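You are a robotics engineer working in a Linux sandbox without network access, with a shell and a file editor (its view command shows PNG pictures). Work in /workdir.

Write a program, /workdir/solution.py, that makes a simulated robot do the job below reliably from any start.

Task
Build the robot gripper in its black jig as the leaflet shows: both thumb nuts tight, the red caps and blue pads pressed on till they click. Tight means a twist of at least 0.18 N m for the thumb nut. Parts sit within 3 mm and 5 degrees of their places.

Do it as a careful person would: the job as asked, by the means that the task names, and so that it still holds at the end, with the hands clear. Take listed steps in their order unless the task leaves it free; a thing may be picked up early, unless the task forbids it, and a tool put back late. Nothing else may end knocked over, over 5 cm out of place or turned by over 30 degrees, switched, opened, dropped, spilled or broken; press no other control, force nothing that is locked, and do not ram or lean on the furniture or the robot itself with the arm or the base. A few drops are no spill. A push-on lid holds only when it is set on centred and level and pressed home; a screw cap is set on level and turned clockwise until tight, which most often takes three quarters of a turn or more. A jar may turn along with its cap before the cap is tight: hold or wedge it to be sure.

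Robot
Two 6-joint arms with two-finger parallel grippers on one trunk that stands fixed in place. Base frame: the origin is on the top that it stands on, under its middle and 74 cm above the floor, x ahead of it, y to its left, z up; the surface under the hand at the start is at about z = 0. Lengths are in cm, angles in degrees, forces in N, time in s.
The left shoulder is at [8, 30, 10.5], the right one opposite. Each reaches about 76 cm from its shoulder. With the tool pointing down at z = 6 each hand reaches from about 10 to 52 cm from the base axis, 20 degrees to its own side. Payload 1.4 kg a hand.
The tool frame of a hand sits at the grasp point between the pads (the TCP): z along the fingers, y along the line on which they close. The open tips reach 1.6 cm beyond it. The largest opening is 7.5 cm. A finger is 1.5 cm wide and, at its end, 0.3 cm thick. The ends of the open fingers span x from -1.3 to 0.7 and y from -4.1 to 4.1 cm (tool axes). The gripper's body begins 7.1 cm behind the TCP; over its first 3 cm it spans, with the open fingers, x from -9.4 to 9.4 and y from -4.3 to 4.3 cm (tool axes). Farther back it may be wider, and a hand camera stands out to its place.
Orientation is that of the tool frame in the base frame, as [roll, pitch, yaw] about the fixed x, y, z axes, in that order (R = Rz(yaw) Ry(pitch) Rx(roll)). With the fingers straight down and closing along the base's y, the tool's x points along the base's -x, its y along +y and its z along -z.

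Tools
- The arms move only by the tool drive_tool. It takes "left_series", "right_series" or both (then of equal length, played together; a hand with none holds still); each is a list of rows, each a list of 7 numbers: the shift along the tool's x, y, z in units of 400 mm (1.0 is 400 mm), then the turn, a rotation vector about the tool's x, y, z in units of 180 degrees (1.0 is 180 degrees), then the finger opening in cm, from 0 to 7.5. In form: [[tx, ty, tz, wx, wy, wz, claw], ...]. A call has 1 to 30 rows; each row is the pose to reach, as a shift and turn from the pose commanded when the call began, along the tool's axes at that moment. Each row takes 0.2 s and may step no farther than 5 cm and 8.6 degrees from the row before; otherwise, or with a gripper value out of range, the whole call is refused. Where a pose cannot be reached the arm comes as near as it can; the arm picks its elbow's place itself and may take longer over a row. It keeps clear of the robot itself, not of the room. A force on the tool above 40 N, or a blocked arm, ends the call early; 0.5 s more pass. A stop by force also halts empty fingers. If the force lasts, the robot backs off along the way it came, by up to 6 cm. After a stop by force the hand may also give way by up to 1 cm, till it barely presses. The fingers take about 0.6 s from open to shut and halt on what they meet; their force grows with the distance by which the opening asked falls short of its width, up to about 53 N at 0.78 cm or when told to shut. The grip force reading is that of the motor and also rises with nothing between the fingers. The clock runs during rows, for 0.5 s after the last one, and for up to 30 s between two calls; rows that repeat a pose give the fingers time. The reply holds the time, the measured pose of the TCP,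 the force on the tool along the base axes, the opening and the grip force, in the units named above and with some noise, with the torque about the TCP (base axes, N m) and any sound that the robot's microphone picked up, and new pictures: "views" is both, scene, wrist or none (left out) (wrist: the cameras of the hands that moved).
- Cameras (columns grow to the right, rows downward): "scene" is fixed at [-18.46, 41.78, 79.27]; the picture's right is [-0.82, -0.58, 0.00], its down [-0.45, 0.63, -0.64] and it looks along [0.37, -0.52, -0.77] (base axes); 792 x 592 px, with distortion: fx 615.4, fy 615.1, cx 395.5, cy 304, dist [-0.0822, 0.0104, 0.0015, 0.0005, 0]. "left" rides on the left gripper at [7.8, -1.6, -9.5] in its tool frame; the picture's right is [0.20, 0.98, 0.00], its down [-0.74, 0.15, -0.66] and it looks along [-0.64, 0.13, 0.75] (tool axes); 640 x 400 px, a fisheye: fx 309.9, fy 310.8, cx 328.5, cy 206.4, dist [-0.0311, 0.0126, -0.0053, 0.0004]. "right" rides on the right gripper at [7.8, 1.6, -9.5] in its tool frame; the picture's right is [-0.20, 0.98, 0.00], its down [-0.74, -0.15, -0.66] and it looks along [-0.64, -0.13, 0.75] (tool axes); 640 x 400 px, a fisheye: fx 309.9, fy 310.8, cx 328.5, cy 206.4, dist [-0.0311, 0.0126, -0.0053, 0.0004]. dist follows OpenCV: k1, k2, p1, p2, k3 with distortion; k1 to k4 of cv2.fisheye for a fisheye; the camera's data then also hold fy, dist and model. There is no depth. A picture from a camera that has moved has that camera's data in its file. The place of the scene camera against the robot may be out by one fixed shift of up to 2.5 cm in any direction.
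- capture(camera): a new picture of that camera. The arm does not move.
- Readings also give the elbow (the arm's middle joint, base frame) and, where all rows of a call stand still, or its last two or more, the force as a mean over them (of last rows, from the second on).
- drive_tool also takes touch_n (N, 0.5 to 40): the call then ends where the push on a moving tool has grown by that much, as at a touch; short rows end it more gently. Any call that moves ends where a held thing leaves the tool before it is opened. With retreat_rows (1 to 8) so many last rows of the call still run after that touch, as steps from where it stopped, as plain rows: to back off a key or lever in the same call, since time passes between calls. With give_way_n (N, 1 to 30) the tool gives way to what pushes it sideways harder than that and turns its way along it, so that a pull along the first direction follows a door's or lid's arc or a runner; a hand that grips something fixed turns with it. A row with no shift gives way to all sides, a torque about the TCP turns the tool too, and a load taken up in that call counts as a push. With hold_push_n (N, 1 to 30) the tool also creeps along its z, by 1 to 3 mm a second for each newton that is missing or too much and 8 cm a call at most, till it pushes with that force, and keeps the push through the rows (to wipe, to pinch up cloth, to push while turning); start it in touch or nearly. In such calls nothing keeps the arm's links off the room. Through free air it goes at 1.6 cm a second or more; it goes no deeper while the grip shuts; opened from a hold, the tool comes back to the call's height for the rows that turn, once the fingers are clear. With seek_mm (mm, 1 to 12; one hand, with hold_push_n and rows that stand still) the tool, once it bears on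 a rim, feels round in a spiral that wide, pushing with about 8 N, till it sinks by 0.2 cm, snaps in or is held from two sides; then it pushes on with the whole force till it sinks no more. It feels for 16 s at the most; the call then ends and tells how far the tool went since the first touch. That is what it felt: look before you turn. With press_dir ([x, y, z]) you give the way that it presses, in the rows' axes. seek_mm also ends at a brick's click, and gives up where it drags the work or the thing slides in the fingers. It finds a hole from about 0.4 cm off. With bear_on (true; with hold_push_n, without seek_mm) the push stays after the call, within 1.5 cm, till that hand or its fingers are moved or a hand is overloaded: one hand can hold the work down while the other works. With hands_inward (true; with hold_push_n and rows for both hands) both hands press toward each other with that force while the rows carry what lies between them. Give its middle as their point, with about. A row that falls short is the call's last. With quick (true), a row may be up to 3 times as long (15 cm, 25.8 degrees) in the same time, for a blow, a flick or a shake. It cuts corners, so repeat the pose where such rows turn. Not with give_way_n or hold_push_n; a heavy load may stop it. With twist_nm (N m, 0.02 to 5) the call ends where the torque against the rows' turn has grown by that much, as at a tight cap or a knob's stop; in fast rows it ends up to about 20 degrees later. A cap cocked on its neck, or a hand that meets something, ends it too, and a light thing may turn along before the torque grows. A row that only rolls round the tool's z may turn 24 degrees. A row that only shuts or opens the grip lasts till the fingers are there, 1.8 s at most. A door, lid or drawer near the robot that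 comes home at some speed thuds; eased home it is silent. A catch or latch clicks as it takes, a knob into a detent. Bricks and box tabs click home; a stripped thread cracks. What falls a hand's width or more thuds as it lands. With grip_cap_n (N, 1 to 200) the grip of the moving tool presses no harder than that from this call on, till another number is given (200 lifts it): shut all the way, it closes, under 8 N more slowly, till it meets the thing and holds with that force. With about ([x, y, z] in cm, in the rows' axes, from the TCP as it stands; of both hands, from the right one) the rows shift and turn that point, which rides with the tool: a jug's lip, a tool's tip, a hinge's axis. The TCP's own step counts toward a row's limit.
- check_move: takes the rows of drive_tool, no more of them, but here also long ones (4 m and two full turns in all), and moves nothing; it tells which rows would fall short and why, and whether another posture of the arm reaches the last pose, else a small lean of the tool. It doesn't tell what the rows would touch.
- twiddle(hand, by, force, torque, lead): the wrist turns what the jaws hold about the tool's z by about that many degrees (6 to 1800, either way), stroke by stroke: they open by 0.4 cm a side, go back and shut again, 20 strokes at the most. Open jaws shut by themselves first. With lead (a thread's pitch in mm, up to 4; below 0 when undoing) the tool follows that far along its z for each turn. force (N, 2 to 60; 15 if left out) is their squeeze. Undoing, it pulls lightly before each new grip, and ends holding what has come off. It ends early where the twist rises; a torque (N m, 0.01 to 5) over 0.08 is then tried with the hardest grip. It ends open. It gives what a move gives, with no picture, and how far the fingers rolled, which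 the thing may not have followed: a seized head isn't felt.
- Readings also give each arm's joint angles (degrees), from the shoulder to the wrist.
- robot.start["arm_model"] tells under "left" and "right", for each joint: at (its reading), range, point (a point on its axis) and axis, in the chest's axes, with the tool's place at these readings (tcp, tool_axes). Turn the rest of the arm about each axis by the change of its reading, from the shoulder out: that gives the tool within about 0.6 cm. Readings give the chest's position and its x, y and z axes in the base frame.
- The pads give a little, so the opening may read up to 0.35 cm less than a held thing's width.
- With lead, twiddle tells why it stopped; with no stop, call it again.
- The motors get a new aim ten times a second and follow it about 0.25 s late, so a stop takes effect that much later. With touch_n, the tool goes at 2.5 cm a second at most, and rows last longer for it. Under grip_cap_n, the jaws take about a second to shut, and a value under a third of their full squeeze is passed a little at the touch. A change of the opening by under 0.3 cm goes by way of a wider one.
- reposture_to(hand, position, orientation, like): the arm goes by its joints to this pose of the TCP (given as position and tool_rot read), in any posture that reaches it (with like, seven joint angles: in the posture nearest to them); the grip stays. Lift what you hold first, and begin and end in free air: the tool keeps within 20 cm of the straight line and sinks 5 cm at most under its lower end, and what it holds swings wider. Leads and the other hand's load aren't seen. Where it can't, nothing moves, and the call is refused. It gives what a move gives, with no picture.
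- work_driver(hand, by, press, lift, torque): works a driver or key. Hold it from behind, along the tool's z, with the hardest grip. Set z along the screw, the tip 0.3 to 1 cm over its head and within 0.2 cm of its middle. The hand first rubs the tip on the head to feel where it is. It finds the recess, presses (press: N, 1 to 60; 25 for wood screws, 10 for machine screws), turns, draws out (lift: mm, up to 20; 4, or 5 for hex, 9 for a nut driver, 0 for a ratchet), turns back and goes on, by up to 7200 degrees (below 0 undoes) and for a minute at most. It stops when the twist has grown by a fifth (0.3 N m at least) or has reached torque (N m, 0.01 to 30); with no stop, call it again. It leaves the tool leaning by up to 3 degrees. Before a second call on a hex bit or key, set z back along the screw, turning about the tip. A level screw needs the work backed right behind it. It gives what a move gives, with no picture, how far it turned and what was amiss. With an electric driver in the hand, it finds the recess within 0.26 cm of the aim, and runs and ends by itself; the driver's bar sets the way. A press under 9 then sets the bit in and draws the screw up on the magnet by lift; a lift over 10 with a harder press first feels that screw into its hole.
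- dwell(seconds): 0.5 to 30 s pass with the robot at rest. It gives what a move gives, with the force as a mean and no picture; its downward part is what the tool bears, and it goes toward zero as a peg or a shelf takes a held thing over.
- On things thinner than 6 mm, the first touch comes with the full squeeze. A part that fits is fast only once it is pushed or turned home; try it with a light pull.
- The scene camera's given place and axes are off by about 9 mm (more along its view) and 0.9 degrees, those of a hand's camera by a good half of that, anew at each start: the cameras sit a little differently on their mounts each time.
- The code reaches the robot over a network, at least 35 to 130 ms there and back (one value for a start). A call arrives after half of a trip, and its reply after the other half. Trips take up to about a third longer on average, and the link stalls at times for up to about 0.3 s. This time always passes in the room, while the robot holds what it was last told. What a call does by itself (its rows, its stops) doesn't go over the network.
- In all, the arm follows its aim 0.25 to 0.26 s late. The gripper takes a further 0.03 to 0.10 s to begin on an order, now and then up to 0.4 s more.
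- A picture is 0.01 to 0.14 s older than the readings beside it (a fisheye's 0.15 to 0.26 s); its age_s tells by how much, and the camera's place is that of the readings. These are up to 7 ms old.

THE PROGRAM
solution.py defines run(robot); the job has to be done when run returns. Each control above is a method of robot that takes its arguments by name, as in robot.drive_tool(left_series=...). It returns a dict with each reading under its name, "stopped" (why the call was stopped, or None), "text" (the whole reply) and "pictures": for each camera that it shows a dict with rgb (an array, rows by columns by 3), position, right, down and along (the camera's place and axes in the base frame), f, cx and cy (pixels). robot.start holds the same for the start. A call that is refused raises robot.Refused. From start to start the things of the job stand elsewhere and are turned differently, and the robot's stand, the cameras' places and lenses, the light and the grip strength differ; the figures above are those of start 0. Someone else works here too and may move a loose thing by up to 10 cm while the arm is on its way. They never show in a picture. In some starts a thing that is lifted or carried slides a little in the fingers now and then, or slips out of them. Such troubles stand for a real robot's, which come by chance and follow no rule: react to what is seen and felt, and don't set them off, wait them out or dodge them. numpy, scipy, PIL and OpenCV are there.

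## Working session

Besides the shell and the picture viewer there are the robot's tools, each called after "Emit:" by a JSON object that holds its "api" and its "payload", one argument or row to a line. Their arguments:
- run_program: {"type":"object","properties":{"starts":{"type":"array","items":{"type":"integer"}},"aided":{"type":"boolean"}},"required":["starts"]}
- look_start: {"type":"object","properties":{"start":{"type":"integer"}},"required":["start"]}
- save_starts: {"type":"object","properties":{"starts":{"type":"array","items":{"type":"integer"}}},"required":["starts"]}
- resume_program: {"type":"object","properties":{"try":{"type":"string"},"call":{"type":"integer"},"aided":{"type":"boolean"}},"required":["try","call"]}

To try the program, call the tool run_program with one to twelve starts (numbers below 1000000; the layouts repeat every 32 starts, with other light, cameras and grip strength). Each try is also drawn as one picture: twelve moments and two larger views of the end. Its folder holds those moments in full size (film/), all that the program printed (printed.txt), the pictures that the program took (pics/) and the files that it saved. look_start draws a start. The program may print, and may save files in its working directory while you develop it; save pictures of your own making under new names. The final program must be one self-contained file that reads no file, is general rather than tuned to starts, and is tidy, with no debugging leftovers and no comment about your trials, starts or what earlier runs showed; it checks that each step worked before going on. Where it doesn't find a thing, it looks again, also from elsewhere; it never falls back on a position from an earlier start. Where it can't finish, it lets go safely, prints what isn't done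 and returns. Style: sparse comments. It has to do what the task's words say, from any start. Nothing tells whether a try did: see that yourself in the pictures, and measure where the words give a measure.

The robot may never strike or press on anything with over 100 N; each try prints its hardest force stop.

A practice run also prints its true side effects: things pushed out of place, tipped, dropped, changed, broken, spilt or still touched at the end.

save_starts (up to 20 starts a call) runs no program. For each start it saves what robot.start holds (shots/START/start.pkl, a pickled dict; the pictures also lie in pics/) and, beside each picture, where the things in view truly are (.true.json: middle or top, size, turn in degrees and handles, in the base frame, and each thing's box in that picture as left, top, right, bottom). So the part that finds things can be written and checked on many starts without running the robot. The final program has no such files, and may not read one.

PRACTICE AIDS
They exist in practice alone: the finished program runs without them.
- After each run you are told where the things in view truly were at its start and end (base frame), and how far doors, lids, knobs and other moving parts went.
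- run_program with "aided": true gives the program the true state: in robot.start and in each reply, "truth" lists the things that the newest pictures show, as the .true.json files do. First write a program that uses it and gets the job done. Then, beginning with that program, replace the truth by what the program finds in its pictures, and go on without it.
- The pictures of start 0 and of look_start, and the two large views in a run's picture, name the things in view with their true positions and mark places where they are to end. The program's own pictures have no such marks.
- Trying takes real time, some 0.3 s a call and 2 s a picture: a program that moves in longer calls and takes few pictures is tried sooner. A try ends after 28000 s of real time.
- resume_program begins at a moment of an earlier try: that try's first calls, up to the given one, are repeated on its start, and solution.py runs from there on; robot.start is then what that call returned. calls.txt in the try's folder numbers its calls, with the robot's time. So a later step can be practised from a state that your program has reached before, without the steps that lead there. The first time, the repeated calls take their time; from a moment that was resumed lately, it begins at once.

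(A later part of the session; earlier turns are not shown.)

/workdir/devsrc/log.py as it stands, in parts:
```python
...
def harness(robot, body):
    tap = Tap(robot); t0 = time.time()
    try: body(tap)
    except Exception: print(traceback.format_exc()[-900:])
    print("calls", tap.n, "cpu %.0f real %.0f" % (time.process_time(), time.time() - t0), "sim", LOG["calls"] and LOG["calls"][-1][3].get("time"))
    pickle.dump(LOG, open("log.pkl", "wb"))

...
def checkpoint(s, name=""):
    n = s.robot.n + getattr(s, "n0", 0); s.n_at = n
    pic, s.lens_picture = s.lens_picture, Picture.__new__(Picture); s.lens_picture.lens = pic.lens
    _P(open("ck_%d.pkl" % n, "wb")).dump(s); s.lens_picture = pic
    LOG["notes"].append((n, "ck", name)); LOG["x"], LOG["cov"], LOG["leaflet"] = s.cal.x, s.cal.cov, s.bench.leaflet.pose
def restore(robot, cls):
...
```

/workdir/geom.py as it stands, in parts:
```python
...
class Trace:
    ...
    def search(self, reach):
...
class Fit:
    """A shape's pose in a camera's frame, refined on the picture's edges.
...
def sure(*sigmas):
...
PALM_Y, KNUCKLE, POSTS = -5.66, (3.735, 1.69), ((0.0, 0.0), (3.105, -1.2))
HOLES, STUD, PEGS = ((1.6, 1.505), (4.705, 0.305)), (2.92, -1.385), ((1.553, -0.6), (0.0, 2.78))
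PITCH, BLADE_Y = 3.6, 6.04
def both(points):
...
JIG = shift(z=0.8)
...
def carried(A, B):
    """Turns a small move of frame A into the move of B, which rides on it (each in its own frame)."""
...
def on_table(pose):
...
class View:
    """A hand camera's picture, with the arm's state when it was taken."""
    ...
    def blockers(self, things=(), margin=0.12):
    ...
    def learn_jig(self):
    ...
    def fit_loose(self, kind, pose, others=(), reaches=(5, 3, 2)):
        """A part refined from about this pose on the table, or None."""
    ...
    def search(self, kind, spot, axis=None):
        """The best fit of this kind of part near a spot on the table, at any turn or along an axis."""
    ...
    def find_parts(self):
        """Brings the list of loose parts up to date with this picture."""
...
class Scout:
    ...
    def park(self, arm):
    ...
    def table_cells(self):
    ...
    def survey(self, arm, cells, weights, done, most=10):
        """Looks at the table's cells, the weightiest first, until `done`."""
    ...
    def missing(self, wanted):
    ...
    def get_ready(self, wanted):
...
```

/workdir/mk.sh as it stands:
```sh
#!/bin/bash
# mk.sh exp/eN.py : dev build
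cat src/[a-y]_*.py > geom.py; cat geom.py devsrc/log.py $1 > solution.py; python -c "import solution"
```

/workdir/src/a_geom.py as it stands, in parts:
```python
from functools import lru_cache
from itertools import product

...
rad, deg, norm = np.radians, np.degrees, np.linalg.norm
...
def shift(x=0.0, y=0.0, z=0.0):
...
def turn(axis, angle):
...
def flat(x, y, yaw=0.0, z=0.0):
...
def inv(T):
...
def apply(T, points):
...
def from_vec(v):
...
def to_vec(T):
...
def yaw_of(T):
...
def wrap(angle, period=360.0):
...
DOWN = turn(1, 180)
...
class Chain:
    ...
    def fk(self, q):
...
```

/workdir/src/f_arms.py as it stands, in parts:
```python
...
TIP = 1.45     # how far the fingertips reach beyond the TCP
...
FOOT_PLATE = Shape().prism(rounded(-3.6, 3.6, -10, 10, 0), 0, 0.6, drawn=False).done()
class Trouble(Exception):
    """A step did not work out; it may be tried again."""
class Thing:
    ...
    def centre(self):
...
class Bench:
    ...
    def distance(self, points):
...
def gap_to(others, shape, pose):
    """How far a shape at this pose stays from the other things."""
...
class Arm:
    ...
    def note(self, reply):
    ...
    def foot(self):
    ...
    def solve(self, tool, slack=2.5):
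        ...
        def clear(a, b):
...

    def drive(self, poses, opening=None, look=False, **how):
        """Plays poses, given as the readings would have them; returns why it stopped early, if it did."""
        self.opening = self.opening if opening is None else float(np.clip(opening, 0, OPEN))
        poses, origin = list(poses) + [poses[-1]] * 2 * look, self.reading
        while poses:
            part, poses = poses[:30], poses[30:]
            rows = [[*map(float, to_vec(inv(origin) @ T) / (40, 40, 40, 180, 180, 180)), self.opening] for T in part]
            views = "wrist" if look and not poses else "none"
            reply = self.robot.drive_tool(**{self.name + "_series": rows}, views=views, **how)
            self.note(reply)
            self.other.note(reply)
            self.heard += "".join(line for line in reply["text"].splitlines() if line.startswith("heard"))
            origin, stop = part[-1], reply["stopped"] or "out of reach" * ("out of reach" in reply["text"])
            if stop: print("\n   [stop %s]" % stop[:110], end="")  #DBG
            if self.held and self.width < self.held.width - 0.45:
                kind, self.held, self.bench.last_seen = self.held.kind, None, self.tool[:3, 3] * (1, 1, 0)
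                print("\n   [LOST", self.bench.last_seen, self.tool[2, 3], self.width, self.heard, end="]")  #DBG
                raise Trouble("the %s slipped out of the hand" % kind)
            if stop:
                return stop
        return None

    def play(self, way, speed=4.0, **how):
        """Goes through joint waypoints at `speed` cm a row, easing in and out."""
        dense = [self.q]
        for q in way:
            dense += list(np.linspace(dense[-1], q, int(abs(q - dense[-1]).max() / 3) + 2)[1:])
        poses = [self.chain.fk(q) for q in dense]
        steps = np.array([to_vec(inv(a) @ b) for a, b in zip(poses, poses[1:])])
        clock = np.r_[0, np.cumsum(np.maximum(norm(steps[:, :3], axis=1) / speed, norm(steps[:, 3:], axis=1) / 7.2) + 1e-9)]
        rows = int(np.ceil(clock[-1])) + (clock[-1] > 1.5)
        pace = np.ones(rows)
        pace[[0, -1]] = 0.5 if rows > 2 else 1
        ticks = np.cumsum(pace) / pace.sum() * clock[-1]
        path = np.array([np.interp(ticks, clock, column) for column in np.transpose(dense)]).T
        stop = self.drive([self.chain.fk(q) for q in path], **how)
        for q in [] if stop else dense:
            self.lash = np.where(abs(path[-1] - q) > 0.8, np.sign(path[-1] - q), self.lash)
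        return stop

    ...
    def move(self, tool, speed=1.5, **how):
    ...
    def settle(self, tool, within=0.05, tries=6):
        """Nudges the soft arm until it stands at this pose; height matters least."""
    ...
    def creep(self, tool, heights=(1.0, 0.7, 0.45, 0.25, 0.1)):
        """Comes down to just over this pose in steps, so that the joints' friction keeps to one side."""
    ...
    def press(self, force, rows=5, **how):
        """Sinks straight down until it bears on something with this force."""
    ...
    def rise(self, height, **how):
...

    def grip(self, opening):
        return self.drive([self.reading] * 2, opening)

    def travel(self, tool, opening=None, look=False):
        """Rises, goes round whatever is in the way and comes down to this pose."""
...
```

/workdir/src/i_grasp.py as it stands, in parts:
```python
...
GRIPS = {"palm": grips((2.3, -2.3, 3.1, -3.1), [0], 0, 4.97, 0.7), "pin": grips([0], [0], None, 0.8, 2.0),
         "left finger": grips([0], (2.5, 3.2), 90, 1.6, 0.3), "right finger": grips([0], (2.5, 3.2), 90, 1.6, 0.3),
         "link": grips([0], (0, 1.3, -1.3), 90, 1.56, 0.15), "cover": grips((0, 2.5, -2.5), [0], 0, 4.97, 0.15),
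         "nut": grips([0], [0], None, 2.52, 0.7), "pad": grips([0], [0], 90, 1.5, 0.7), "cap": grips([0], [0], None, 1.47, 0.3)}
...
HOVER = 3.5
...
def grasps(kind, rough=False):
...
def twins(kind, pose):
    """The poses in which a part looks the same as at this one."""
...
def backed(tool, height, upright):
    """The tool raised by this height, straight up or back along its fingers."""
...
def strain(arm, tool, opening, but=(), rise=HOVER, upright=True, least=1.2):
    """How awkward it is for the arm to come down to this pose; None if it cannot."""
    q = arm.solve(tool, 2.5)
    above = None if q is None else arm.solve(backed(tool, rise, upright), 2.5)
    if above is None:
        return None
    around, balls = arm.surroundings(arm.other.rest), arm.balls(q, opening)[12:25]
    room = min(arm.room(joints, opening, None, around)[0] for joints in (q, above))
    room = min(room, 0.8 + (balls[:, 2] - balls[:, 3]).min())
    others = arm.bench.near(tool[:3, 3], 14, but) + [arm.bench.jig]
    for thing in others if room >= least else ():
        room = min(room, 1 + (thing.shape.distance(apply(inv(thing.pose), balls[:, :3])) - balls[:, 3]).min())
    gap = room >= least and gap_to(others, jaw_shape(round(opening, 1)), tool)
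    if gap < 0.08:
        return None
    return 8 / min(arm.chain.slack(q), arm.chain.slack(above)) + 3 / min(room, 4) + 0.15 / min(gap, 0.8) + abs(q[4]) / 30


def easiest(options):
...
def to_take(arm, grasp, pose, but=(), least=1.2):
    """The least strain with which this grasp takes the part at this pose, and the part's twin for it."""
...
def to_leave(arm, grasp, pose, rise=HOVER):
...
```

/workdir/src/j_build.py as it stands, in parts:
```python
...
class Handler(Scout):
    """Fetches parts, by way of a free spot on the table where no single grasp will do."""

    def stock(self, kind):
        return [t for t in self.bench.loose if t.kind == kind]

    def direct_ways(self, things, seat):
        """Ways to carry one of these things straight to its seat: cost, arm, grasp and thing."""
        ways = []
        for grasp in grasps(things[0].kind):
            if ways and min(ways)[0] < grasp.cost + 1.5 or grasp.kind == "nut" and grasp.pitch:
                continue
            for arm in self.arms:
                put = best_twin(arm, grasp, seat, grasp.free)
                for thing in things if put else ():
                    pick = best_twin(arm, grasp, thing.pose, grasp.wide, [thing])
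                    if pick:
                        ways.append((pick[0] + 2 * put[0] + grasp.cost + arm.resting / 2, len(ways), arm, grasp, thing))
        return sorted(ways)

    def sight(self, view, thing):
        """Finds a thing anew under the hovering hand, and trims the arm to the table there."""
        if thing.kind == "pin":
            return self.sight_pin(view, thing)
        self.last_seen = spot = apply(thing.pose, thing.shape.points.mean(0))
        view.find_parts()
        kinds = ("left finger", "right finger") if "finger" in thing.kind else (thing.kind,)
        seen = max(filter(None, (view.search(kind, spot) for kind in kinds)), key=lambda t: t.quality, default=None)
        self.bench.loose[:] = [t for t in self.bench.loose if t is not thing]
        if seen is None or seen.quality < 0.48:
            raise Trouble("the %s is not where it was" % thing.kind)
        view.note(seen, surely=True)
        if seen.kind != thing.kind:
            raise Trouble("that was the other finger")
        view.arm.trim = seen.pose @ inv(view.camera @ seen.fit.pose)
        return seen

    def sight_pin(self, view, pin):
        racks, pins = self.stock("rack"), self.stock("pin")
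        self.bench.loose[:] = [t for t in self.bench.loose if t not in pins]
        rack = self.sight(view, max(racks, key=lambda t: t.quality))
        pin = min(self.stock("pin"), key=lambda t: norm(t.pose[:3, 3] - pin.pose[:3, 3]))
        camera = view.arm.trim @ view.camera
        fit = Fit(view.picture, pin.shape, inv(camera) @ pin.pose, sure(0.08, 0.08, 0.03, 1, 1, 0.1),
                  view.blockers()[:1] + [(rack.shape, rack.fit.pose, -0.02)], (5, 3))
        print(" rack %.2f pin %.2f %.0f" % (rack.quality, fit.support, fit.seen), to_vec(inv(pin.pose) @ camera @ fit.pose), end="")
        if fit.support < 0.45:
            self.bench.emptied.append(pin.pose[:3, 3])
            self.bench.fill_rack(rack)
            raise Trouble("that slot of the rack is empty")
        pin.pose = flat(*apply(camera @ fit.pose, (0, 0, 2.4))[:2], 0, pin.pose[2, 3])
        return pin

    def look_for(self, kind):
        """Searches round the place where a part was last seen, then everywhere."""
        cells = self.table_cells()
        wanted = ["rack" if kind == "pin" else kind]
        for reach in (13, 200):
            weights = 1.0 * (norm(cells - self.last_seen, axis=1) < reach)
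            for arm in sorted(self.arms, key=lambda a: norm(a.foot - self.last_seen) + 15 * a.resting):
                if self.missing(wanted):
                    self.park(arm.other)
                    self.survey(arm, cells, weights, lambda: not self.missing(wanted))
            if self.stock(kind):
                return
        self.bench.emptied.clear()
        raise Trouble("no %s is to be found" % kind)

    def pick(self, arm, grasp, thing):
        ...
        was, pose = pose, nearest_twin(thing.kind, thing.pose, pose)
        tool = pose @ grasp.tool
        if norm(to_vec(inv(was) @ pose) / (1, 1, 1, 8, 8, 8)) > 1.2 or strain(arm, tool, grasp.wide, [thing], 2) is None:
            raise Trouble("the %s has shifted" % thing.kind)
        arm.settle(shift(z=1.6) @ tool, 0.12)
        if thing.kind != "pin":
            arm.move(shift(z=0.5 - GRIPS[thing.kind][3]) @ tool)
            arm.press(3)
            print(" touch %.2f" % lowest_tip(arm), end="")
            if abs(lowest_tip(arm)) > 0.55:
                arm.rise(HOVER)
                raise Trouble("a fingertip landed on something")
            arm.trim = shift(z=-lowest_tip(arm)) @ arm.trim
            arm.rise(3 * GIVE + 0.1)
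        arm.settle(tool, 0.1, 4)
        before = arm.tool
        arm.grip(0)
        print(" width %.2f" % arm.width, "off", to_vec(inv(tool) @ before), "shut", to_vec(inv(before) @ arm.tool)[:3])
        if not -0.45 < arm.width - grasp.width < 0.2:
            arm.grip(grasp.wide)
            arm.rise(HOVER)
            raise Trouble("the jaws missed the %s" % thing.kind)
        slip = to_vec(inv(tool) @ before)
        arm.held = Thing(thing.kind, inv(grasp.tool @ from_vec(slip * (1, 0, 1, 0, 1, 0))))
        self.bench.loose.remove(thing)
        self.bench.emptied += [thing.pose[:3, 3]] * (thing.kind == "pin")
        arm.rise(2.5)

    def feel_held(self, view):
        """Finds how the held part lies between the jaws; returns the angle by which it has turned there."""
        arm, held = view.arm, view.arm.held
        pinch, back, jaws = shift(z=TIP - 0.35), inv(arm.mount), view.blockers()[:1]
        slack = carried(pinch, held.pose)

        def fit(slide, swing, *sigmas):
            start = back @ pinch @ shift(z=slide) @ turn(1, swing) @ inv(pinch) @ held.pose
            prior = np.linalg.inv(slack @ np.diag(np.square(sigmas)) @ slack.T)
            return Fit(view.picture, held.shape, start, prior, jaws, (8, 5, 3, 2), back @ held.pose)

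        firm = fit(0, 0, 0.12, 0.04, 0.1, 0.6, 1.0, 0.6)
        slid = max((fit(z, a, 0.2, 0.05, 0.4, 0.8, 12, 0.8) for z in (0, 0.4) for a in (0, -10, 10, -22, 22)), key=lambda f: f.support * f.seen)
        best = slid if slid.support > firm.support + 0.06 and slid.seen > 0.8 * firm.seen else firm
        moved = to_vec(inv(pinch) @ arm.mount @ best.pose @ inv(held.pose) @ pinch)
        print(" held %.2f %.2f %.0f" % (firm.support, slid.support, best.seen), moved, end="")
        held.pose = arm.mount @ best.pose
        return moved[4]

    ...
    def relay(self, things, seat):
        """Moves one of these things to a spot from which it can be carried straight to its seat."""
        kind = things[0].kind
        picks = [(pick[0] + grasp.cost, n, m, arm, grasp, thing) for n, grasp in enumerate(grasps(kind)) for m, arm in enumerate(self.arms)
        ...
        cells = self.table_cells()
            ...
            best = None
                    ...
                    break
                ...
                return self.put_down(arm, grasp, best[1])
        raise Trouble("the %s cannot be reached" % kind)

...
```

```bash
cd /workdir; cat > src/j_handle.py <<'EOF'


# ---------------------------------------------------------------- handling parts

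GIVE = 0.09    # how far the arm yields to each newton
PINCH = shift(z=TIP - 0.35)


def nearest_twin(kind, pose, like):
    if GRIPS[kind][0][1] is None:
        return pose @ turn(2, yaw_of(like) - yaw_of(pose))
    return min(twins(kind, pose), key=lambda twin: abs(wrap(yaw_of(twin) - yaw_of(like))))


def lowest_tip(arm):
    return apply(arm.tool, [(x, y * (arm.width / 2 + 0.2), TIP) for x in (-0.6, 0.6) for y in (-1, 1)])[:, 2].min()


class Handler(Scout):
    """Fetches parts, by way of a free spot on the table where no single grasp will do."""

    def __init__(self, robot):
        super().__init__(robot)
        self.tried = Counter()

    def stock(self, kind):
        return [t for t in self.bench.loose if t.kind == kind]

    def direct_ways(self, things, seat):
        """Ways to carry one of these things straight to its seat: cost, arm, grasp and thing."""
        ways = []
        for grasp in grasps(things[0].kind):
            if ways and min(ways)[0] < grasp.cost + 2.5:
                break
            for arm in self.arms:
                put = to_leave(arm, grasp, seat)
                for thing in things if put else ():
                    take = to_take(arm, grasp, thing.pose, [thing])
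                    if take:
                        cost = take[0] + 2 * put[0] + grasp.cost + arm.resting / 2 + 2 * self.tried[arm, grasp]
                        ways.append((cost + 9 * (thing.quality < 0.5), len(ways), arm, grasp, thing))
        return sorted(ways)

    def rough_ways(self, things):
        """Ways to get hold of one of these things at all."""
        ways = []
        for least in (0.7, 0.1):
            for grasp in grasps(things[0].kind, True):
                if len(ways) > 12 and min(ways)[0] < grasp.cost + 2.5 or len(ways) > 80:
                    break
                for arm, thing in product(self.arms, things):
                    take = to_take(arm, grasp, thing.pose, [thing], least)
                    if take:
                        ways.append((take[0] + grasp.cost + 3 * self.tried[arm, grasp], len(ways), arm, grasp, thing))
            if ways:
                break
        return sorted(ways)

    def sight(self, view, thing):
        """Finds a thing anew under the hovering hand, and trims the arm to the table there."""
        if thing.kind == "pin":
            return self.sight_pin(view, thing)
        self.bench.last_seen = spot = apply(thing.pose, thing.shape.points.mean(0))
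        view.find_parts()
        kinds = ("left finger", "right finger") if "finger" in thing.kind else (thing.kind,)
        fits = [view.search(kind, spot) for kind in kinds] + [view.fit_loose(thing.kind, thing.pose)]
        seen = max(filter(None, fits), key=lambda t: t.quality, default=None)
        self.bench.loose[:] = [t for t in self.bench.loose if t is not thing]
        if seen is None or seen.fit.support < 0.6 or seen.quality < 0.42:
            raise Trouble("the %s is not where it was" % thing.kind)
        print(" seen %.2f %.2f" % (seen.quality, seen.fit.support), end="")  #DBG
        view.note(seen, surely=True)
        if seen.kind != thing.kind:
            raise Trouble("that was the other finger")
        view.arm.trim = seen.pose @ inv(view.camera @ seen.fit.pose)
        return seen

    def sight_pin(self, view, pin):
        self.bench.loose[:] = [t for t in self.bench.loose if t.kind != "pin"]
        rack = self.sight(view, max(self.stock("rack"), key=lambda t: t.quality))
        pin = min(self.stock("pin"), key=lambda t: norm(t.pose[:3, 3] - pin.pose[:3, 3]))
        camera = view.arm.trim @ view.camera
        fit = Fit(view.picture, pin.shape, inv(camera) @ pin.pose, sure(0.08, 0.08, 0.03, 1, 1, 0.1),
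                  view.blockers()[:1] + [(rack.shape, rack.fit.pose, -0.02)], (5, 3))
        print(" pin %.2f" % fit.support, end="")  #DBG
        if fit.support > 0.45:
            pin.pose = flat(*apply(camera @ fit.pose, (0, 0, 2.4))[:2], 0, pin.pose[2, 3])
        return pin

    def look_for(self, kind):
        """Searches round the place where a part was last seen, then everywhere."""
        cells, spot = self.table_cells(), self.bench.last_seen
        wanted = ["rack" if kind == "pin" else kind]
        for reach in (13, 200):
            weights = 1.0 * (norm(cells - spot, axis=1) < reach)
            for arm in sorted(self.arms, key=lambda a: norm(a.foot - spot) + 15 * a.resting):
                if self.missing(wanted):
                    self.park(arm.other)
                    self.survey(arm, cells, weights, lambda: not self.missing(wanted))
            if self.stock(kind):
                return
        raise Trouble("no %s is to be found" % kind)

    def touch_down(self, arm):
        """Feels for the table with the fingertips and trims the arm's height to it."""
        arm.move(shift(z=0.45 - lowest_tip(arm)) @ arm.tool)
        arm.press(3)
        print(" touch %.2f" % lowest_tip(arm), end="")  #DBG
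        if abs(lowest_tip(arm)) > 0.55:
            raise Trouble("a fingertip landed on something")
        arm.trim = shift(z=-lowest_tip(arm)) @ arm.trim
        arm.rise(3 * GIVE + 0.1)

    def pick(self, arm, grasp, thing):
        kind, upright = thing.kind, thing.kind == "pin"
        print("\n%s %s p%d r%d s%d w%.1f" % (kind, arm.name, grasp.pitch, grasp.roll, grasp.skew, grasp.width), thing.centre[:2].round(), end="")  #DBG
        self.tried[arm, grasp] += 1
        self.park(arm.other)
        aimed = to_take(arm, grasp, thing.pose, [thing], 0.1)[1]
        arm.travel(backed(aimed @ grasp.tool, HOVER, upright), grasp.wide, look=True)
        thing = self.sight(View(arm), thing)
        pose = nearest_twin(kind, thing.pose, aimed)
        tool, hover = pose @ grasp.tool, arm.tool
        if norm(to_vec(inv(aimed) @ pose) / (1, 1, 1, 8, 8, 8)) > 1.2 or not strain(arm, tool, grasp.wide, [thing], 2, upright, 0.05):
            self.tried[arm, grasp] -= 0.7
            raise Trouble("the %s lies otherwise than was thought" % kind)
        try:
            arm.settle(backed(tool, 1.9, upright), 0.12)
            self.take_hold(arm, grasp, thing, tool)
        finally:
            if not arm.held:
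                arm.grip(grasp.wide)
            arm.rise(2.0 if upright else 0.7)
            arm.move(hover)

    def take_hold(self, arm, grasp, thing, tool):
        if grasp.tips < 1:
            arm.move(backed(tool, 0.45 - grasp.tips, False))
            self.touch_down(arm)
        arm.settle(tool, 0.1, 4)
        if grasp.roll:
            narrow = max(grasp.width + 0.4, (grasp.wide + grasp.width) / 2 - 0.3)
            arm.move(shift(z=(narrow - grasp.wide) / 2 * abs(tool[2, 1])) @ tool, opening=narrow)
        slip = to_vec(inv(tool) @ arm.tool) * (1, 0, 1, 0, 1, 0)
        arm.grip(0)
        print(" width %.2f" % arm.width, end="")  #DBG
        if thing.kind == "pin":
            self.bench.emptied.append(thing.pose[:3, 3])
            self.bench.loose.remove(thing)
        if not -0.4 < arm.width - grasp.width < (1.0 if grasp.skew or grasp.roll else 0.2):
            raise Trouble("the jaws missed the %s" % thing.kind)
        self.bench.loose[:] = [t for t in self.bench.loose if t is not thing]
        arm.held = Thing(thing.kind, inv(grasp.square @ from_vec(slip)))
        arm.held.width = grasp.width

    def feel_held(self, view):
        """Finds how the held part lies between the jaws; returns the angle by which it has swung there."""
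        arm, held = view.arm, view.arm.held
        back, jaws, slack = inv(arm.mount), view.blockers()[:1], carried(PINCH, held.pose)

        def fit(slide, swing, *sigmas):
            start = back @ PINCH @ shift(z=slide) @ turn(1, swing) @ inv(PINCH) @ held.pose
            prior = np.linalg.inv(slack @ np.diag(np.square(sigmas)) @ slack.T)
            return Fit(view.picture, held.shape, start, prior, jaws, (8, 5, 3, 2), back @ held.pose)

        firm = fit(0, 0, 0.12, 0.04, 0.1, 0.6, 1.0, 0.6)
        slid = max((fit(z, a, 0.2, 0.05, 0.4, 0.8, 12, 0.8) for z in (0, 0.4) for a in (0, -10, 10, -22, 22)),
                   key=lambda f: f.support * f.seen)
        best = slid if slid.support > firm.support + 0.06 and slid.seen > 0.8 * firm.seen else firm
        moved = to_vec(inv(PINCH) @ arm.mount @ best.pose @ inv(held.pose) @ PINCH)
        print(" held %.2f %.2f" % (firm.support, slid.support), moved[[0, 2, 4]], end="")  #DBG
        held.pose = arm.mount @ best.pose
        return moved[4]

    def free_spot(self, arm, grasp, thing, seat):
        """A pose on the table where this grasp can leave a thing, if possible one from which it gets to its seat."""
        cells, others = self.table_cells(), [t for t in self.bench.loose if t is not thing] + [self.bench.jig]
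        plates = [Thing("jig", self.cal.stand @ shift(6, y)) for y in (30, -30)]
        for plate in plates:
            plate.shape = FOOT_PLATE
        free = np.min([t.shape.distance(apply(inv(t.pose), cells)) for t in others + plates] + [self.bench.distance(cells) - 3], 0)
        spots = cells[(free > min(thing.shape.radius, 4) + 1) & (cells[:, 1] > -25)]
        awkward = abs(cdist(spots[:, :2], [a.foot[:2] for a in self.arms]) - 30)
        order = np.argsort(awkward[:, arm.index] + 0.5 * awkward[:, 1 - arm.index] + self.rng.uniform(0, 12, len(spots)))
        options = []
        for spot in spots[np.tile(order[:60], 3)]:
            pose = flat(*spot[:2], self.rng.uniform(0, 360)) @ shift(*-thing.shape.centre[:2])
            put = gap_to(others + plates, thing.shape, pose) > 1.6 and to_leave(arm, grasp, pose)
            if put:
                ways = self.direct_ways([Thing(thing.kind, pose, 1.0)], seat)
                options.append((put[0] + (ways[0][0] if ways else 99), put[1]))
                if sum(cost < 99 for cost, _ in options) > 4:
                    break
        if not options:
            raise Trouble("no free spot for the %s" % thing.kind)
        return easiest(options)

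    def put_down(self, arm, grasp, pose):
        held = arm.held
        print("\n  put down", pose[:2, 3].round(), end="")  #DBG
        arm.travel(shift(z=HOVER) @ pose @ grasp.square, look=True)
        view = View(arm)
        view.find_parts()
        if gap_to(self.bench.loose, held.shape, pose) < 0.7:
            raise Trouble("the spot for the %s is taken" % held.kind)
        self.feel_held(view)
        tool = pose @ inv(held.pose)
        tool = tool if arm.solve(tool, 1) is not None and arm.solve(shift(z=HOVER) @ tool, 1) is not None else pose @ grasp.square
        arm.move(shift(z=1.5) @ tool)
        arm.move(shift(z=0.6) @ tool)
        arm.press(3, 8)
        arm.rise(2 * GIVE)
        self.bench.loose.append(Thing(held.kind, on_table(arm.tool @ held.pose), 0.55))
        self.let_go(arm, max(grasp.free, arm.width + 1))

    def set_aside(self, arm, grasp, seat):
        for _ in range(3):
            with suppress(Trouble):
                if arm.held:
                    self.put_down(arm, grasp, self.free_spot(arm, grasp, arm.held, seat)[1])

    def let_go(self, arm, opening):
        arm.held = None
        arm.grip(opening)
        arm.rise(HOVER)

    def relay(self, things, seat):
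        """Moves one of these things to a spot from which it can be carried straight to its seat."""
        plans = []
        for cost, _, arm, grasp, thing in self.rough_ways(things)[:8]:
            with suppress(Trouble):
                onward, pose = self.free_spot(arm, grasp, thing, seat)
                plans.append((cost + onward / 2, arm, grasp, thing, pose))
                if onward < 99:
                    break
        if not plans:
            self.bench.loose[:] = [t for t in self.bench.loose if t not in things]
            raise Trouble("the %s cannot be reached" % things[0].kind)
        _, arm, grasp, thing, pose = easiest(plans)
        try:
            self.pick(arm, grasp, thing)
            self.put_down(arm, grasp, pose)
        finally:
            self.set_aside(arm, grasp, seat)

    def way_to(self, kind, seat):
        """The arm, grasp and thing with which to fill a seat."""
        if not self.stock(kind):
            self.look_for(kind)
        for _ in range(3):
            ways = self.direct_ways(self.stock(kind), seat)
            if ways:
                return ways[0][2:]
            self.relay(self.stock(kind), seat)
        raise Trouble("the %s cannot be brought to its place" % kind)
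EOF
git mv 2>/dev/null; rm src/j_build.py; cat > src/k_build.py <<'EOF'


# ---------------------------------------------------------------- the job

# How far above its seat a part first meets what it goes onto.
ENTRY = {"palm": 0.6, "left finger": 0.85, "right finger": 0.85, "pin": 1.0, "link": 2.3, "cover": 1.65,
         "nut": 0.4, "pad": 1.3, "cap": 0.9}
COUNTS = {"palm": 1, "left finger": 1, "right finger": 1, "pin": 4, "link": 4, "cover": 1, "nut": 2, "pad": 2, "cap": 4}
THREAD = 0.48    # how far a nut goes down as it is turned
LEAD = 0.1
TIGHT = 0.33     # the twist aimed at; the readings are a tenth or so out


class Builder(Handler):
    def part(self, kind, n=0):
        return [t for t in self.bench.built if t.kind == kind][n]

    def post(self, n):
        return self.part(("right finger", "left finger")[n % 2]).pose @ shift(*both(POSTS)[n])

    def seat(self, kind, n):
        """Where the nth part of a kind is set, given how the earlier ones lie."""
        if kind == "palm":
            return JIG @ shift(0, PALM_Y)
        if "finger" in kind:
            return JIG @ shift(*both([KNUCKLE])[kind == "left finger"])
        palm = self.part("palm").pose
        if kind == "pin":
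            return palm @ shift(*both(HOLES)[n], 0.35)
        if kind == "link":
            a, b = self.part("pin", n).pose[:2, 3], self.post(n)[:2, 3]
            return flat(*(a + b) / 2, deg(np.arctan2(*(b - a)[::-1])) - 90, palm[2, 3] + 1.4)
        if kind == "cover":
            return palm @ shift(z=2.42)
        if kind == "nut":
            return palm @ shift(*both([STUD])[n], 3.25 + THREAD)
        return self.post(n) @ (shift(0, BLADE_Y, 0.6) if kind == "pad" else shift(z=2.4))

    def sight_jig(self, view):
        fit = view.learn_jig()
        view.arm.trim = JIG @ inv(view.camera @ fit.pose) if fit else np.eye(4)
        print(" jig %.2f" % fit.support if fit else " NOJIG", end="")  #DBG

    def push_home(self, arm, tool):
        """Presses the held part onto its seat, feeling round if it catches; returns whether it went home."""
        kind, arm.heard = arm.held.kind, ""
        snaps = kind in ("pad", "cap")
        for force, seek in (4, 0), *[(12, 0)] * snaps, (8, 3), (6 + 10 * snaps, 0), (8, 4), (8 + 12 * snaps, 0):
            stop = arm.press(force, 8, **({"seek_mm": seek} if seek else {}))
            left = arm.tool[2, 3] - tool[2, 3]
            print(" %d/%d" % (force, seek), arm.tool[:3, 3] - tool[:3, 3], arm.heard, end="")  #DBG
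            home = "snap" in arm.heard or force == 20 and left < 0.1 if snaps else left < min(0.35, ENTRY[kind] / 2)
            if home:
                break
        arm.rise(GIVE * (force - 1) * (not stop))
        return home

    def insert(self, arm, grasp, seat):
        held, entry = arm.held, ENTRY[arm.held.kind]
        hover = entry + 1.1 + held.shape.radius / 5
        aimed = to_leave(arm, grasp, seat)[1]
        arm.travel(shift(z=hover) @ aimed @ inv(held.pose), look=True)
        for attempt in range(4):
            view = View(arm)
            swung = self.feel_held(view)
            self.sight_jig(view)
            tool = aimed @ inv(held.pose)
            if not strain(arm, tool, grasp.free, (), hover, True, 0.3):
                raise Trouble("the %s lies askew in the hand" % held.kind)
            if abs(swung) < 5 or attempt > 1:
                arm.creep(shift(z=entry) @ tool)
                if self.push_home(arm, tool):
                    return tool
                arm.rise(hover - (arm.tool[2, 3] - tool[2, 3]))
            arm.move(shift(z=hover) @ tool, look=True)
        raise Trouble("the %s does not go into its place" % held.kind)

    def confirm(self, view, thing):
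        """Checks in a picture that a part sits in its place, and notes just how."""
        self.sight_jig(view)
        camera = view.arm.trim @ view.camera
        fit = Fit(view.picture, thing.shape, inv(camera) @ thing.pose, sure(0.16, 0.16, 0.08, 0.6, 0.6, 1.6),
                  view.blockers(self.bench.built, 0.05), (6, 3, 2))
        pose = camera @ fit.pose
        print(" check %.2f %.0f" % (fit.support, fit.seen), to_vec(inv(thing.pose) @ pose), end="")  #DBG
        thing.pose = flat(*pose[:2, 3], yaw_of(pose), thing.pose[2, 3])
        self.bench.built.append(thing)

    def install(self, kind, n):
        seat = self.seat(kind, n)
        arm, grasp, thing = self.way_to(kind, seat)
        try:
            self.pick(arm, grasp, thing)
            tool = self.insert(arm, grasp, seat)
        except Trouble:
            self.set_aside(arm, grasp, seat)
            raise
        arm.held = None
        arm.grip(grasp.free)
        arm.move(shift(z=HOVER) @ tool, look=True)
        self.confirm(View(arm), Thing(kind, seat))

    # -- the thumb nuts

    def stroke_range(self, arm, nut):
        """The widest span of the hand's yaw over a nut, as first and last yaw of a clockwise stroke."""
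        out = nut.pose[:2, 3] - arm.foot[:2]
        yaws = deg(np.arctan2(out[1], out[0])) + np.arange(-130, 131, 5)
        grasp = grasps("nut")[0]
        fine = [bool(strain(arm, flat(*nut.pose[:2, 3], a, nut.pose[2, 3]) @ grasp.square, 3.2, self.bench.built, 1.5)) for a in yaws]
        labels, count = ndimage.label(fine)
        span = yaws[labels == 1 + np.argmax(np.bincount(labels)[1:])] if count else [0]
        return span[-1], span[0]

    def tighten(self, n):
        nut = self.part("nut", n)
        arm = max(self.arms, key=lambda a: -np.diff(self.stroke_range(a, nut))[0] - 40 * a.resting)
        first, last = self.stroke_range(arm, nut)
        print("\ntighten", arm.name, first - last, end="")  #DBG
        first = min(first, last + 200)
        height = nut.pose[2, 3]

        def at(yaw, z):
            return flat(*nut.pose[:2, 3], yaw, z) @ grasps("nut")[0].square

        def sweep(start, end, z, speed=1.0, **how):
            yaws = np.linspace(start, end, int(abs(end - start) / 4) + 2)[1:]
            way = [arm.solve(at(a, z), 0.3) for a in yaws]
            if any(q is None for q in way):
                raise Trouble("the nut is out of reach")
            return arm.play(way, spin=speed, **how)

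        def tell(tag):  #DBG
            r, T = arm.reply, arm.tool  #DBG
            print("\n  ", tag, "yaw %.1f" % (last + (yaw_of(T @ DOWN) - last + 20) % 360 - 20), T[:3, 3] - at(0, nut.pose[2, 3])[:3, 3], arm.width, r[arm.name + "_contact_force"], r[arm.name + "_torque"][2], arm.heard, end="")  #DBG

        self.park(arm.other)
        arm.travel(at((first + last) / 2, height + 1.5), 3.3, look=True)
        self.sight_jig(View(arm))
        sweep((first + last) / 2, first, height + 1.5)
        for stroke in range(20):
            arm.settle(at(first, height), 0.08, 4)
            arm.grip(0, grip_cap_n=20)
            tell("grip")  #DBG
            height = max(height - LEAD * (first - last) / 360, nut.pose[2, 3] - THREAD)
            stop = sweep(first, last, height, twist_nm=0.2)
            tell("turn")  #DBG
            now = last + (yaw_of(arm.tool @ DOWN) - last + 20) % 360 - 20
            arm.grip(3.3)
            if stop:
                break
            sweep(now, first, height)
        start = min(now + 60, first)
        sweep(now, start, height, look=True)
        arm.settle(at(start, height), 0.08, 4)
        arm.grip(0, grip_cap_n=200)
        tell("grip")  #DBG
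        for k in range(14):
            arm.drive([arm.chain.fk(arm.solve(at(start - 3 * k - 3, height)))], origin=arm.chain.fk(arm.solve(at(start - 3 * k, height))))
            tell("step %.0f" % (start - 3 * k - 3))  #DBG
            if abs(arm.reply[arm.name + "_torque"][2]) > 0.5:
                break
        arm.grip(3.3)
        arm.rise(HOVER, look=True)
        nut.pose = shift(z=-THREAD) @ nut.pose
EOF
python - <<'EOF'
def sub(fn,a,b,n=1):
    s=open(fn).read(); assert s.count(a)>=1,(fn,a); open(fn,'w').write(s.replace(a,b))
sub('src/a_geom.py','from functools import lru_cache\n','from collections import Counter\nfrom contextlib import suppress\nfrom functools import lru_cache\n')
f='src/f_arms.py'
sub(f,'def drive(self, poses, opening=None, look=False, **how):','def drive(self, poses, opening=None, look=False, origin=None, **how):')
sub(f,'list(poses) + [poses[-1]] * 2 * look, self.reading','list(poses) + [poses[-1]] * 2 * look, self.reading if origin is None else origin')
sub(f,'def play(self, way, speed=4.0, **how):','def play(self, way, speed=4.0, spin=1.0, **how):')
sub(f,'norm(steps[:, 3:], axis=1) / 7.2)','norm(steps[:, 3:], axis=1) / 7.2 / spin)')
sub(f,'''    def grip(self, opening):
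        return self.drive([self.reading] * 2, opening)''','''    def grip(self, opening, **how):
        return self.drive([self.reading] * 2, opening, **how)''')
sub('src/i_grasp.py','''    if gap < 0.08:''','''    if not gap >= 0.08:''')
EOF
cat > exp/e9.py <<'EOF'
WANTED=["palm","left finger","right finger","rack","cover"]+["link"]*4+["nut","pad"]*2+["cap"]*4
def body(robot):
    s=restore(robot,Builder)
    if s is None:
        s=Builder(robot);s.get_ready(WANTED);checkpoint(s)
    for kind,n in [("palm",0),("cover",0),("nut",0),("T",0)]:
        s.tried.clear()
        for attempt in range(3):
            try: s.tighten(n) if kind=="T" else s.install(kind,n);checkpoint(s,kind);break
            except Trouble as t: print(' TROUBLE',t,end="")
        else: return
def run(robot): harness(robot,body)
EOF
python - <<'EOF'
s=open('/workdir/devsrc/log.py').read()
s=s.replace('''    n = s.robot.n + getattr(s, "n0", 0); s.n_at = n
''','''    n = s.robot.n + getattr(s, "n0", 0); s.n_at = n
    if hasattr(s, "tried"): s.tried.clear()
''').replace('print("calls"','print("\\ncalls"')
open('/workdir/devsrc/log.py','w').write(s)
EOF
./mk.sh exp/e9.py
```

```text
(no output)
```

Emit:
{"api": "run_program", "payload": {
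  "starts": [2,5]
}}

```text
start 2: the program ran to its end; ended at 443 s after 206 calls; force stops 0; side effects: none; picture: runs/015_start2/film.png
truly, at the start (base frame, cm): gripper palm middle [24.2, -7.0, 2.1], turned -172.0 degrees; left gripper finger middle [52.0, 4.7, 1.7], turned 157.0 degrees; right gripper finger middle [25.7, 10.4, 1.7], turned 151.0 degrees; pivot pin middle [36.6, -36.1, 2.1], turned -93.0 degrees; finger link middle [39.4, -59.8, 0.5], turned -46.0 degrees; pivot pin middle [36.4, -39.7, 2.1], turned -93.0 degrees; finger link middle [20.6, -33.5, 0.5], turned -10.0 degrees; pivot pin middle [36.2, -43.2, 2.1], turned -93.0 degrees; finger link middle [9.6, -53.7, 0.5], turned 61.0 degrees; pivot pin middle [36.0, -46.8, 2.1], turned -93.0 degrees; finger link middle [23.7, -52.2, 0.5], turned 168.0 degrees; palm cover middle [38.9, 3.1, 0.4], turned 52.0 degrees; thumb nut middle [36.2, 15.3, 0.8], turned 38.0 degrees; finger pad middle [14.7, -40.2, 1.0], turned -165.0 degrees; pin cap middle [44.7, -47.1, 0.7], turned -145.0 degrees; pin cap middle [50.6, -57.1, 0.7], turned -44.0 degrees
truly, at the end (base frame, cm): gripper palm middle [27.2, -24.0, 2.9], turned -90.0 degrees; left gripper finger middle [52.0, 4.7, 1.7], turned 157.0 degrees; right gripper finger middle [25.7, 10.4, 1.7], turned 151.0 degrees; pivot pin middle [36.6, -36.1, 2.1], turned -93.0 degrees; finger link middle [39.4, -59.8, 0.5], turned -46.0 degrees; pivot pin middle [36.4, -39.7, 2.1], turned -93.0 degrees; finger link middle [20.6, -33.5, 0.5], turned -10.0 degrees; pivot pin middle [36.2, -43.2, 2.1], turned -93.0 degrees; finger link middle [9.6, -53.7, 0.5], turned 61.0 degrees; pivot pin middle [36.0, -46.8, 2.1], turned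 -93.0 degrees; finger link middle [23.7, -52.2, 0.5], turned 168.0 degrees; palm cover middle [27.6, -23.9, 3.6], turned -91.0 degrees; thumb nut middle [36.2, 15.3, 0.8], turned 38.0 degrees; finger pad middle [14.7, -40.2, 1.0], turned -165.0 degrees; pin cap middle [44.7, -47.1, 0.7], turned -145.0 degrees; pin cap middle [50.6, -57.1, 0.7], turned -44.0 degrees
3.9, 1.3, 1.9] 0.01 
   turn yaw -25.8 [ 0.08 -0.01 -0.14] 2.4 [3.5, -0.3, 1.2] 0.08 
   grip yaw 174.2 [-0.02  0.05 -0.08] 2.42 [-1.6, -1.8, 0.3] -0.01 
   turn yaw -25.3 [-0.02  0.01 -0.13] 2.42 [0.0, -1.5, 2.3] 0.05 
   grip yaw 174.1 [ 0.07 -0.02 -0.19] 2.45 [-1.3, -1.1, 0.6] 0.0 
   turn yaw -25.5 [-0.02  0.12 -0.25] 2.45 [0.1, -0.2, 0.4] 0.07 
   grip yaw 174.0 [-0.03 -0.05 -0.25] 2.42 [0.7, -0.3, 0.3] 0.01 
   turn yaw -25.9 [ 0.    0.01 -0.3 ] 2.42 [1.6, -1.3, 0.3] 0.06 
   grip yaw 174.4 [ 0.02  0.01 -0.31] 2.42 [0.6, -0.1, 0.5] -0.02 
   turn yaw -25.2 [ 0.02  0.   -0.34] 2.42 [1.6, -0.9, 0.1] 0.09 
   grip yaw 174.4 [-0.02 -0.05 -0.33] 2.45 [3.9, 1.5, 0.8] -0.01 
   turn yaw -25.2 [ 0.01 -0.07 -0.4 ] 2.45 [2.7, -0.7, 1.6] 0.02 
   grip yaw 174.4 [-0.   -0.12 -0.4 ] 2.41 [-0.7, 0.4, -0.6] 0.02 
   turn yaw -25.7 [ 0.1  -0.02 -0.45] 2.42 [1.4, -0.3, 0.2] 0.05 
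   grip yaw 174.6 [-0.05 -0.   -0.48] 2.42 [-1.1, 0.5, 0.1] 0.01 
   turn yaw -25.8 [ 0.05 -0.01 -0.56] 2.42 [-0.6, -1.4, 1.2] 0.06 
   grip yaw 174.6 [ 0.   -0.06 -0.48] 2.45 [0.7, -0.6, -0.9] -0.01 
   turn yaw -24.5 [ 0.12 -0.1  -0.51] 2.41 [1.4, -1.0, -0.7] 0.14 
   grip yaw 174.4 [-0.01 -0.06 -0.47] 2.45 [2.4, 0.9, -1.1] -0.06 
   [stop stopped in row 5 (right hand): the torque grew by the amount asked; the commanded pose is now the measured one]
   turn yaw 151.4 [-0.08 -0.01 -0.48] 2.41 [2.2, 0.4, 1.5] -0.06 
   grip yaw 174.3 [-0.01 -0.01 -0.54] 2.41 [0.2, -0.7, 0.0] 0.01 
   step 171 yaw 173.0 [-0.06 -0.05 -0.54] 2.41 [-1.5, -1.1, -0.3] 0.18 
   step 168 yaw 171.2 [-0.03 -0.08 -0.55] 2.41 [-0.4, 0.0, 1.1] 0.19 
   step 165 yaw 168.3 [-0.06 -0.06 -0.53] 2.41 [-1.0, -0.7, -0.2] 0.23 
   step 162 yaw 165.3 [-0.03 -0.07 -0.52] 2.41 [1.3, -0.7, -0.3] 0.25 
   step 159 yaw 162.5 [-0.04 -0.11 -0.53] 2.41 [-0.1, -1.7, 0.0] 0.27 
   step 156 yaw 159.6 [-0.13 -0.07 -0.54] 2.41 [-1.2, -2.8, 0.1] 0.42 
   step 153 yaw 157.0 [-0.05 -0.07 -0.51] 2.41 [-0.3, -2.0, -0.9] 0.29 
   step 150 yaw 154.1 [-0.04 -0.06 -0.5 ] 2.41 [1.8, -1.7, -0.5] 0.3 
   step 147 yaw 151.2 [-0.05 -0.1  -0.52] 2.41 [-1.1, -1.2, 0.1] 0.33 
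   step 144 yaw 148.4 [-0.05 -0.11 -0.49] 2.41 [-1.1, -1.5, 0.1] 0.36 
   step 141 yaw 145.4 [-0.06 -0.11 -0.49] 2.41 [-4.1, -3.9, 0.8] 0.42 
   step 138 yaw 142.3 [-0.05 -0.11 -0.51] 2.41 [-3.9, -0.4, 0.3] 0.41 
   step 135 yaw 139.6 [-0.09  0.   -0.51] 2.41 [2.2, 0.0, 0.5] 0.49 
   step 132 yaw 136.9 [-0.03 -0.07 -0.51] 2.42 [-0.1, -1.0, -0.1] 0.41 
calls 206 cpu 31 real 452 sim 442.9

start 5: the program ran to its end; ended at 434 s after 190 calls; force stops 0; side effects: none; picture: runs/015_start5/film.png
truly, at the start (base frame, cm): gripper palm middle [15.1, -8.2, 2.1], turned -157.0 degrees; left gripper finger middle [35.6, 11.1, 1.7], turned -50.0 degrees; right gripper finger middle [56.1, 9.5, 1.7], turned 136.0 degrees; pivot pin middle [37.2, -41.7, 2.1], turned -94.0 degrees; finger link middle [16.8, -23.3, 0.5], turned 158.0 degrees; pivot pin middle [37.0, -45.3, 2.1], turned -94.0 degrees; finger link middle [26.4, -36.5, 0.5], turned -48.0 degrees; pivot pin middle [36.8, -48.9, 2.1], turned -94.0 degrees; finger link middle [53.3, -58.9, 0.5], turned 85.0 degrees; pivot pin middle [36.5, -52.5, 2.1], turned -94.0 degrees; finger link middle [14.5, -54.9, 0.5], turned 58.0 degrees; palm cover middle [15.0, 12.0, 0.4], turned -68.0 degrees; thumb nut middle [48.1, -6.2, 0.8], turned 139.0 degrees; finger pad middle [17.0, -44.9, 1.0], turned -131.0 degrees; pin cap middle [37.8, -36.0, 0.7], turned 7.0 degrees; pin cap middle [48.6, -44.2, 0.7], turned -110.0 degrees
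truly, at the end (base frame, cm): gripper palm middle [27.2, -24.0, 2.9], turned -91.0 degrees; left gripper finger middle [35.6, 11.1, 1.7], turned -50.0 degrees; right gripper finger middle [56.1, 9.5, 1.7], turned 136.0 degrees; pivot pin middle [37.2, -41.7, 2.1], turned -94.0 degrees; finger link middle [16.8, -23.3, 0.5], turned 158.0 degrees; pivot pin middle [37.0, -45.3, 2.1], turned -94.0 degrees; finger link middle [26.4, -36.5, 0.5], turned -48.0 degrees; pivot pin middle [36.8, -48.9, 2.1], turned -94.0 degrees; finger link middle [53.3, -58.9, 0.5], turned 85.0 degrees; pivot pin middle [36.5, -52.5, 2.1], turned -94.0 degrees; palm cover middle [27.6, -23.9, 3.6], turned -91.0 degrees; thumb nut middle [48.1, -6.2, 0.8], turned 139.0 degrees; finger pad middle [17.0, -44.9, 1.0], turned -131.0 degrees; pin cap middle [37.8, -36.0, 0.7], turned 7.0 degrees; pin cap middle [48.6, -44.2, 0.7], turned -110.0 degrees; thumb nut middle [26.2, -26.9, 4.7], turned 81.0 degrees
42 [3.5, -0.5, 1.1] 0.01 
   turn yaw -24.6 [-0.01 -0.08 -0.2 ] 2.42 [0.4, 0.0, -0.2] 0.04 
   grip yaw 175.3 [ 0.   -0.05 -0.1 ] 2.42 [4.0, 1.0, 2.0] -0.06 
   turn yaw -24.3 [ 0.09 -0.06 -0.18] 2.42 [0.5, 0.2, 1.2] 0.05 
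   grip yaw 175.1 [ 0.06 -0.13 -0.23] 2.44 [-2.1, 0.9, -0.2] -0.02 
   turn yaw -24.3 [-0.04 -0.03 -0.28] 2.44 [-3.5, -1.2, 0.1] 0.07 
   grip yaw 175.1 [ 0.01 -0.06 -0.24] 2.39 [-2.4, -1.4, 0.2] 0.09 
   turn yaw -24.3 [ 0.07 -0.05 -0.31] 2.39 [0.3, -0.3, -0.1] 0.08 
   grip yaw 175.3 [-0.02 -0.05 -0.4 ] 2.44 [-0.5, -0.2, 0.0] 0.0 
   turn yaw -24.7 [ 0.07 -0.03 -0.43] 2.44 [0.6, 0.0, -0.6] 0.06 
   grip yaw 175.5 [-0.08 -0.05 -0.39] 2.44 [-0.7, -1.0, 0.0] -0.05 
   turn yaw -24.8 [ 0.11 -0.08 -0.43] 2.42 [-1.2, 0.5, -0.6] 0.0 
   grip yaw 175.4 [ 0.01 -0.   -0.41] 2.42 [-0.7, -0.2, -0.2] 0.06 
   turn yaw -24.7 [-0.   -0.06 -0.47] 2.42 [2.6, -0.4, 0.7] 0.07 
   grip yaw 174.5 [ 0.01 -0.03 -0.55] 2.44 [-1.3, 0.1, 0.7] -0.05 
   turn yaw -24.4 [ 0.01 -0.07 -0.58] 2.47 [-2.1, -1.6, 0.4] 0.07 
   grip yaw 175.3 [ 0.01 -0.03 -0.48] 2.42 [0.5, -0.7, 2.5] -0.04 
   turn yaw -23.8 [ 0.06 -0.1  -0.53] 2.39 [1.8, 0.4, 1.5] 0.19 
   grip yaw 175.2 [ 0.02 -0.05 -0.44] 2.44 [2.4, 1.7, 0.5] -0.01 
   [stop stopped in row 5 (right hand): the torque grew by the amount asked; the commanded pose is now the measured one]
   turn yaw 153.9 [-0.23  0.03 -0.46] 2.42 [1.2, 0.6, 1.1] -0.02 
   grip yaw 175.0 [-0.06 -0.03 -0.43] 2.42 [-0.2, 0.0, 0.0] -0.02 
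   step 172 yaw 173.7 [-0.07 -0.09 -0.43] 2.42 [-1.4, 0.4, 0.1] 0.13 
   step 169 yaw 171.5 [-0.09 -0.08 -0.44] 2.42 [-1.8, -2.4, -0.7] 0.2 
   step 166 yaw 169.0 [-0.08 -0.09 -0.43] 2.42 [-1.2, -1.9, 0.0] 0.27 
   step 163 yaw 165.9 [-0.09 -0.07 -0.42] 2.42 [-2.7, -1.3, 0.2] 0.28 
   step 160 yaw 163.4 [-0.08 -0.09 -0.44] 2.42 [-3.7, -1.8, 0.4] 0.46 
   step 157 yaw 160.1 [-0.1  -0.06 -0.44] 2.42 [2.7, 2.8, 1.9] 0.42 
   step 154 yaw 157.6 [-0.09 -0.08 -0.44] 2.42 [-0.7, -0.3, 0.8] 0.29 
   step 151 yaw 154.8 [-0.04 -0.08 -0.42] 2.42 [-0.4, -1.1, 0.0] 0.33 
   step 148 yaw 152.1 [-0.07 -0.05 -0.46] 2.42 [-1.3, 0.1, 1.7] 0.34 
   step 145 yaw 149.4 [-0.04 -0.05 -0.44] 2.42 [-0.8, -0.4, 0.0] 0.39 
   step 142 yaw 146.3 [-0.04 -0.04 -0.45] 2.42 [-1.1, 0.1, 1.8] 0.41 
   step 139 yaw 143.5 [-0.05 -0.03 -0.46] 2.42 [0.5, 0.9, 3.8] 0.41 
   step 136 yaw 140.3 [-0.04 -0.05 -0.45] 2.42 [-0.2, -1.7, 0.4] 0.43 
   step 133 yaw 137.3 [-0.04 -0.04 -0.46] 2.42 [0.1, -0.2, 1.6] 0.42 
calls 190 cpu 26 real 449 sim 434.1
```

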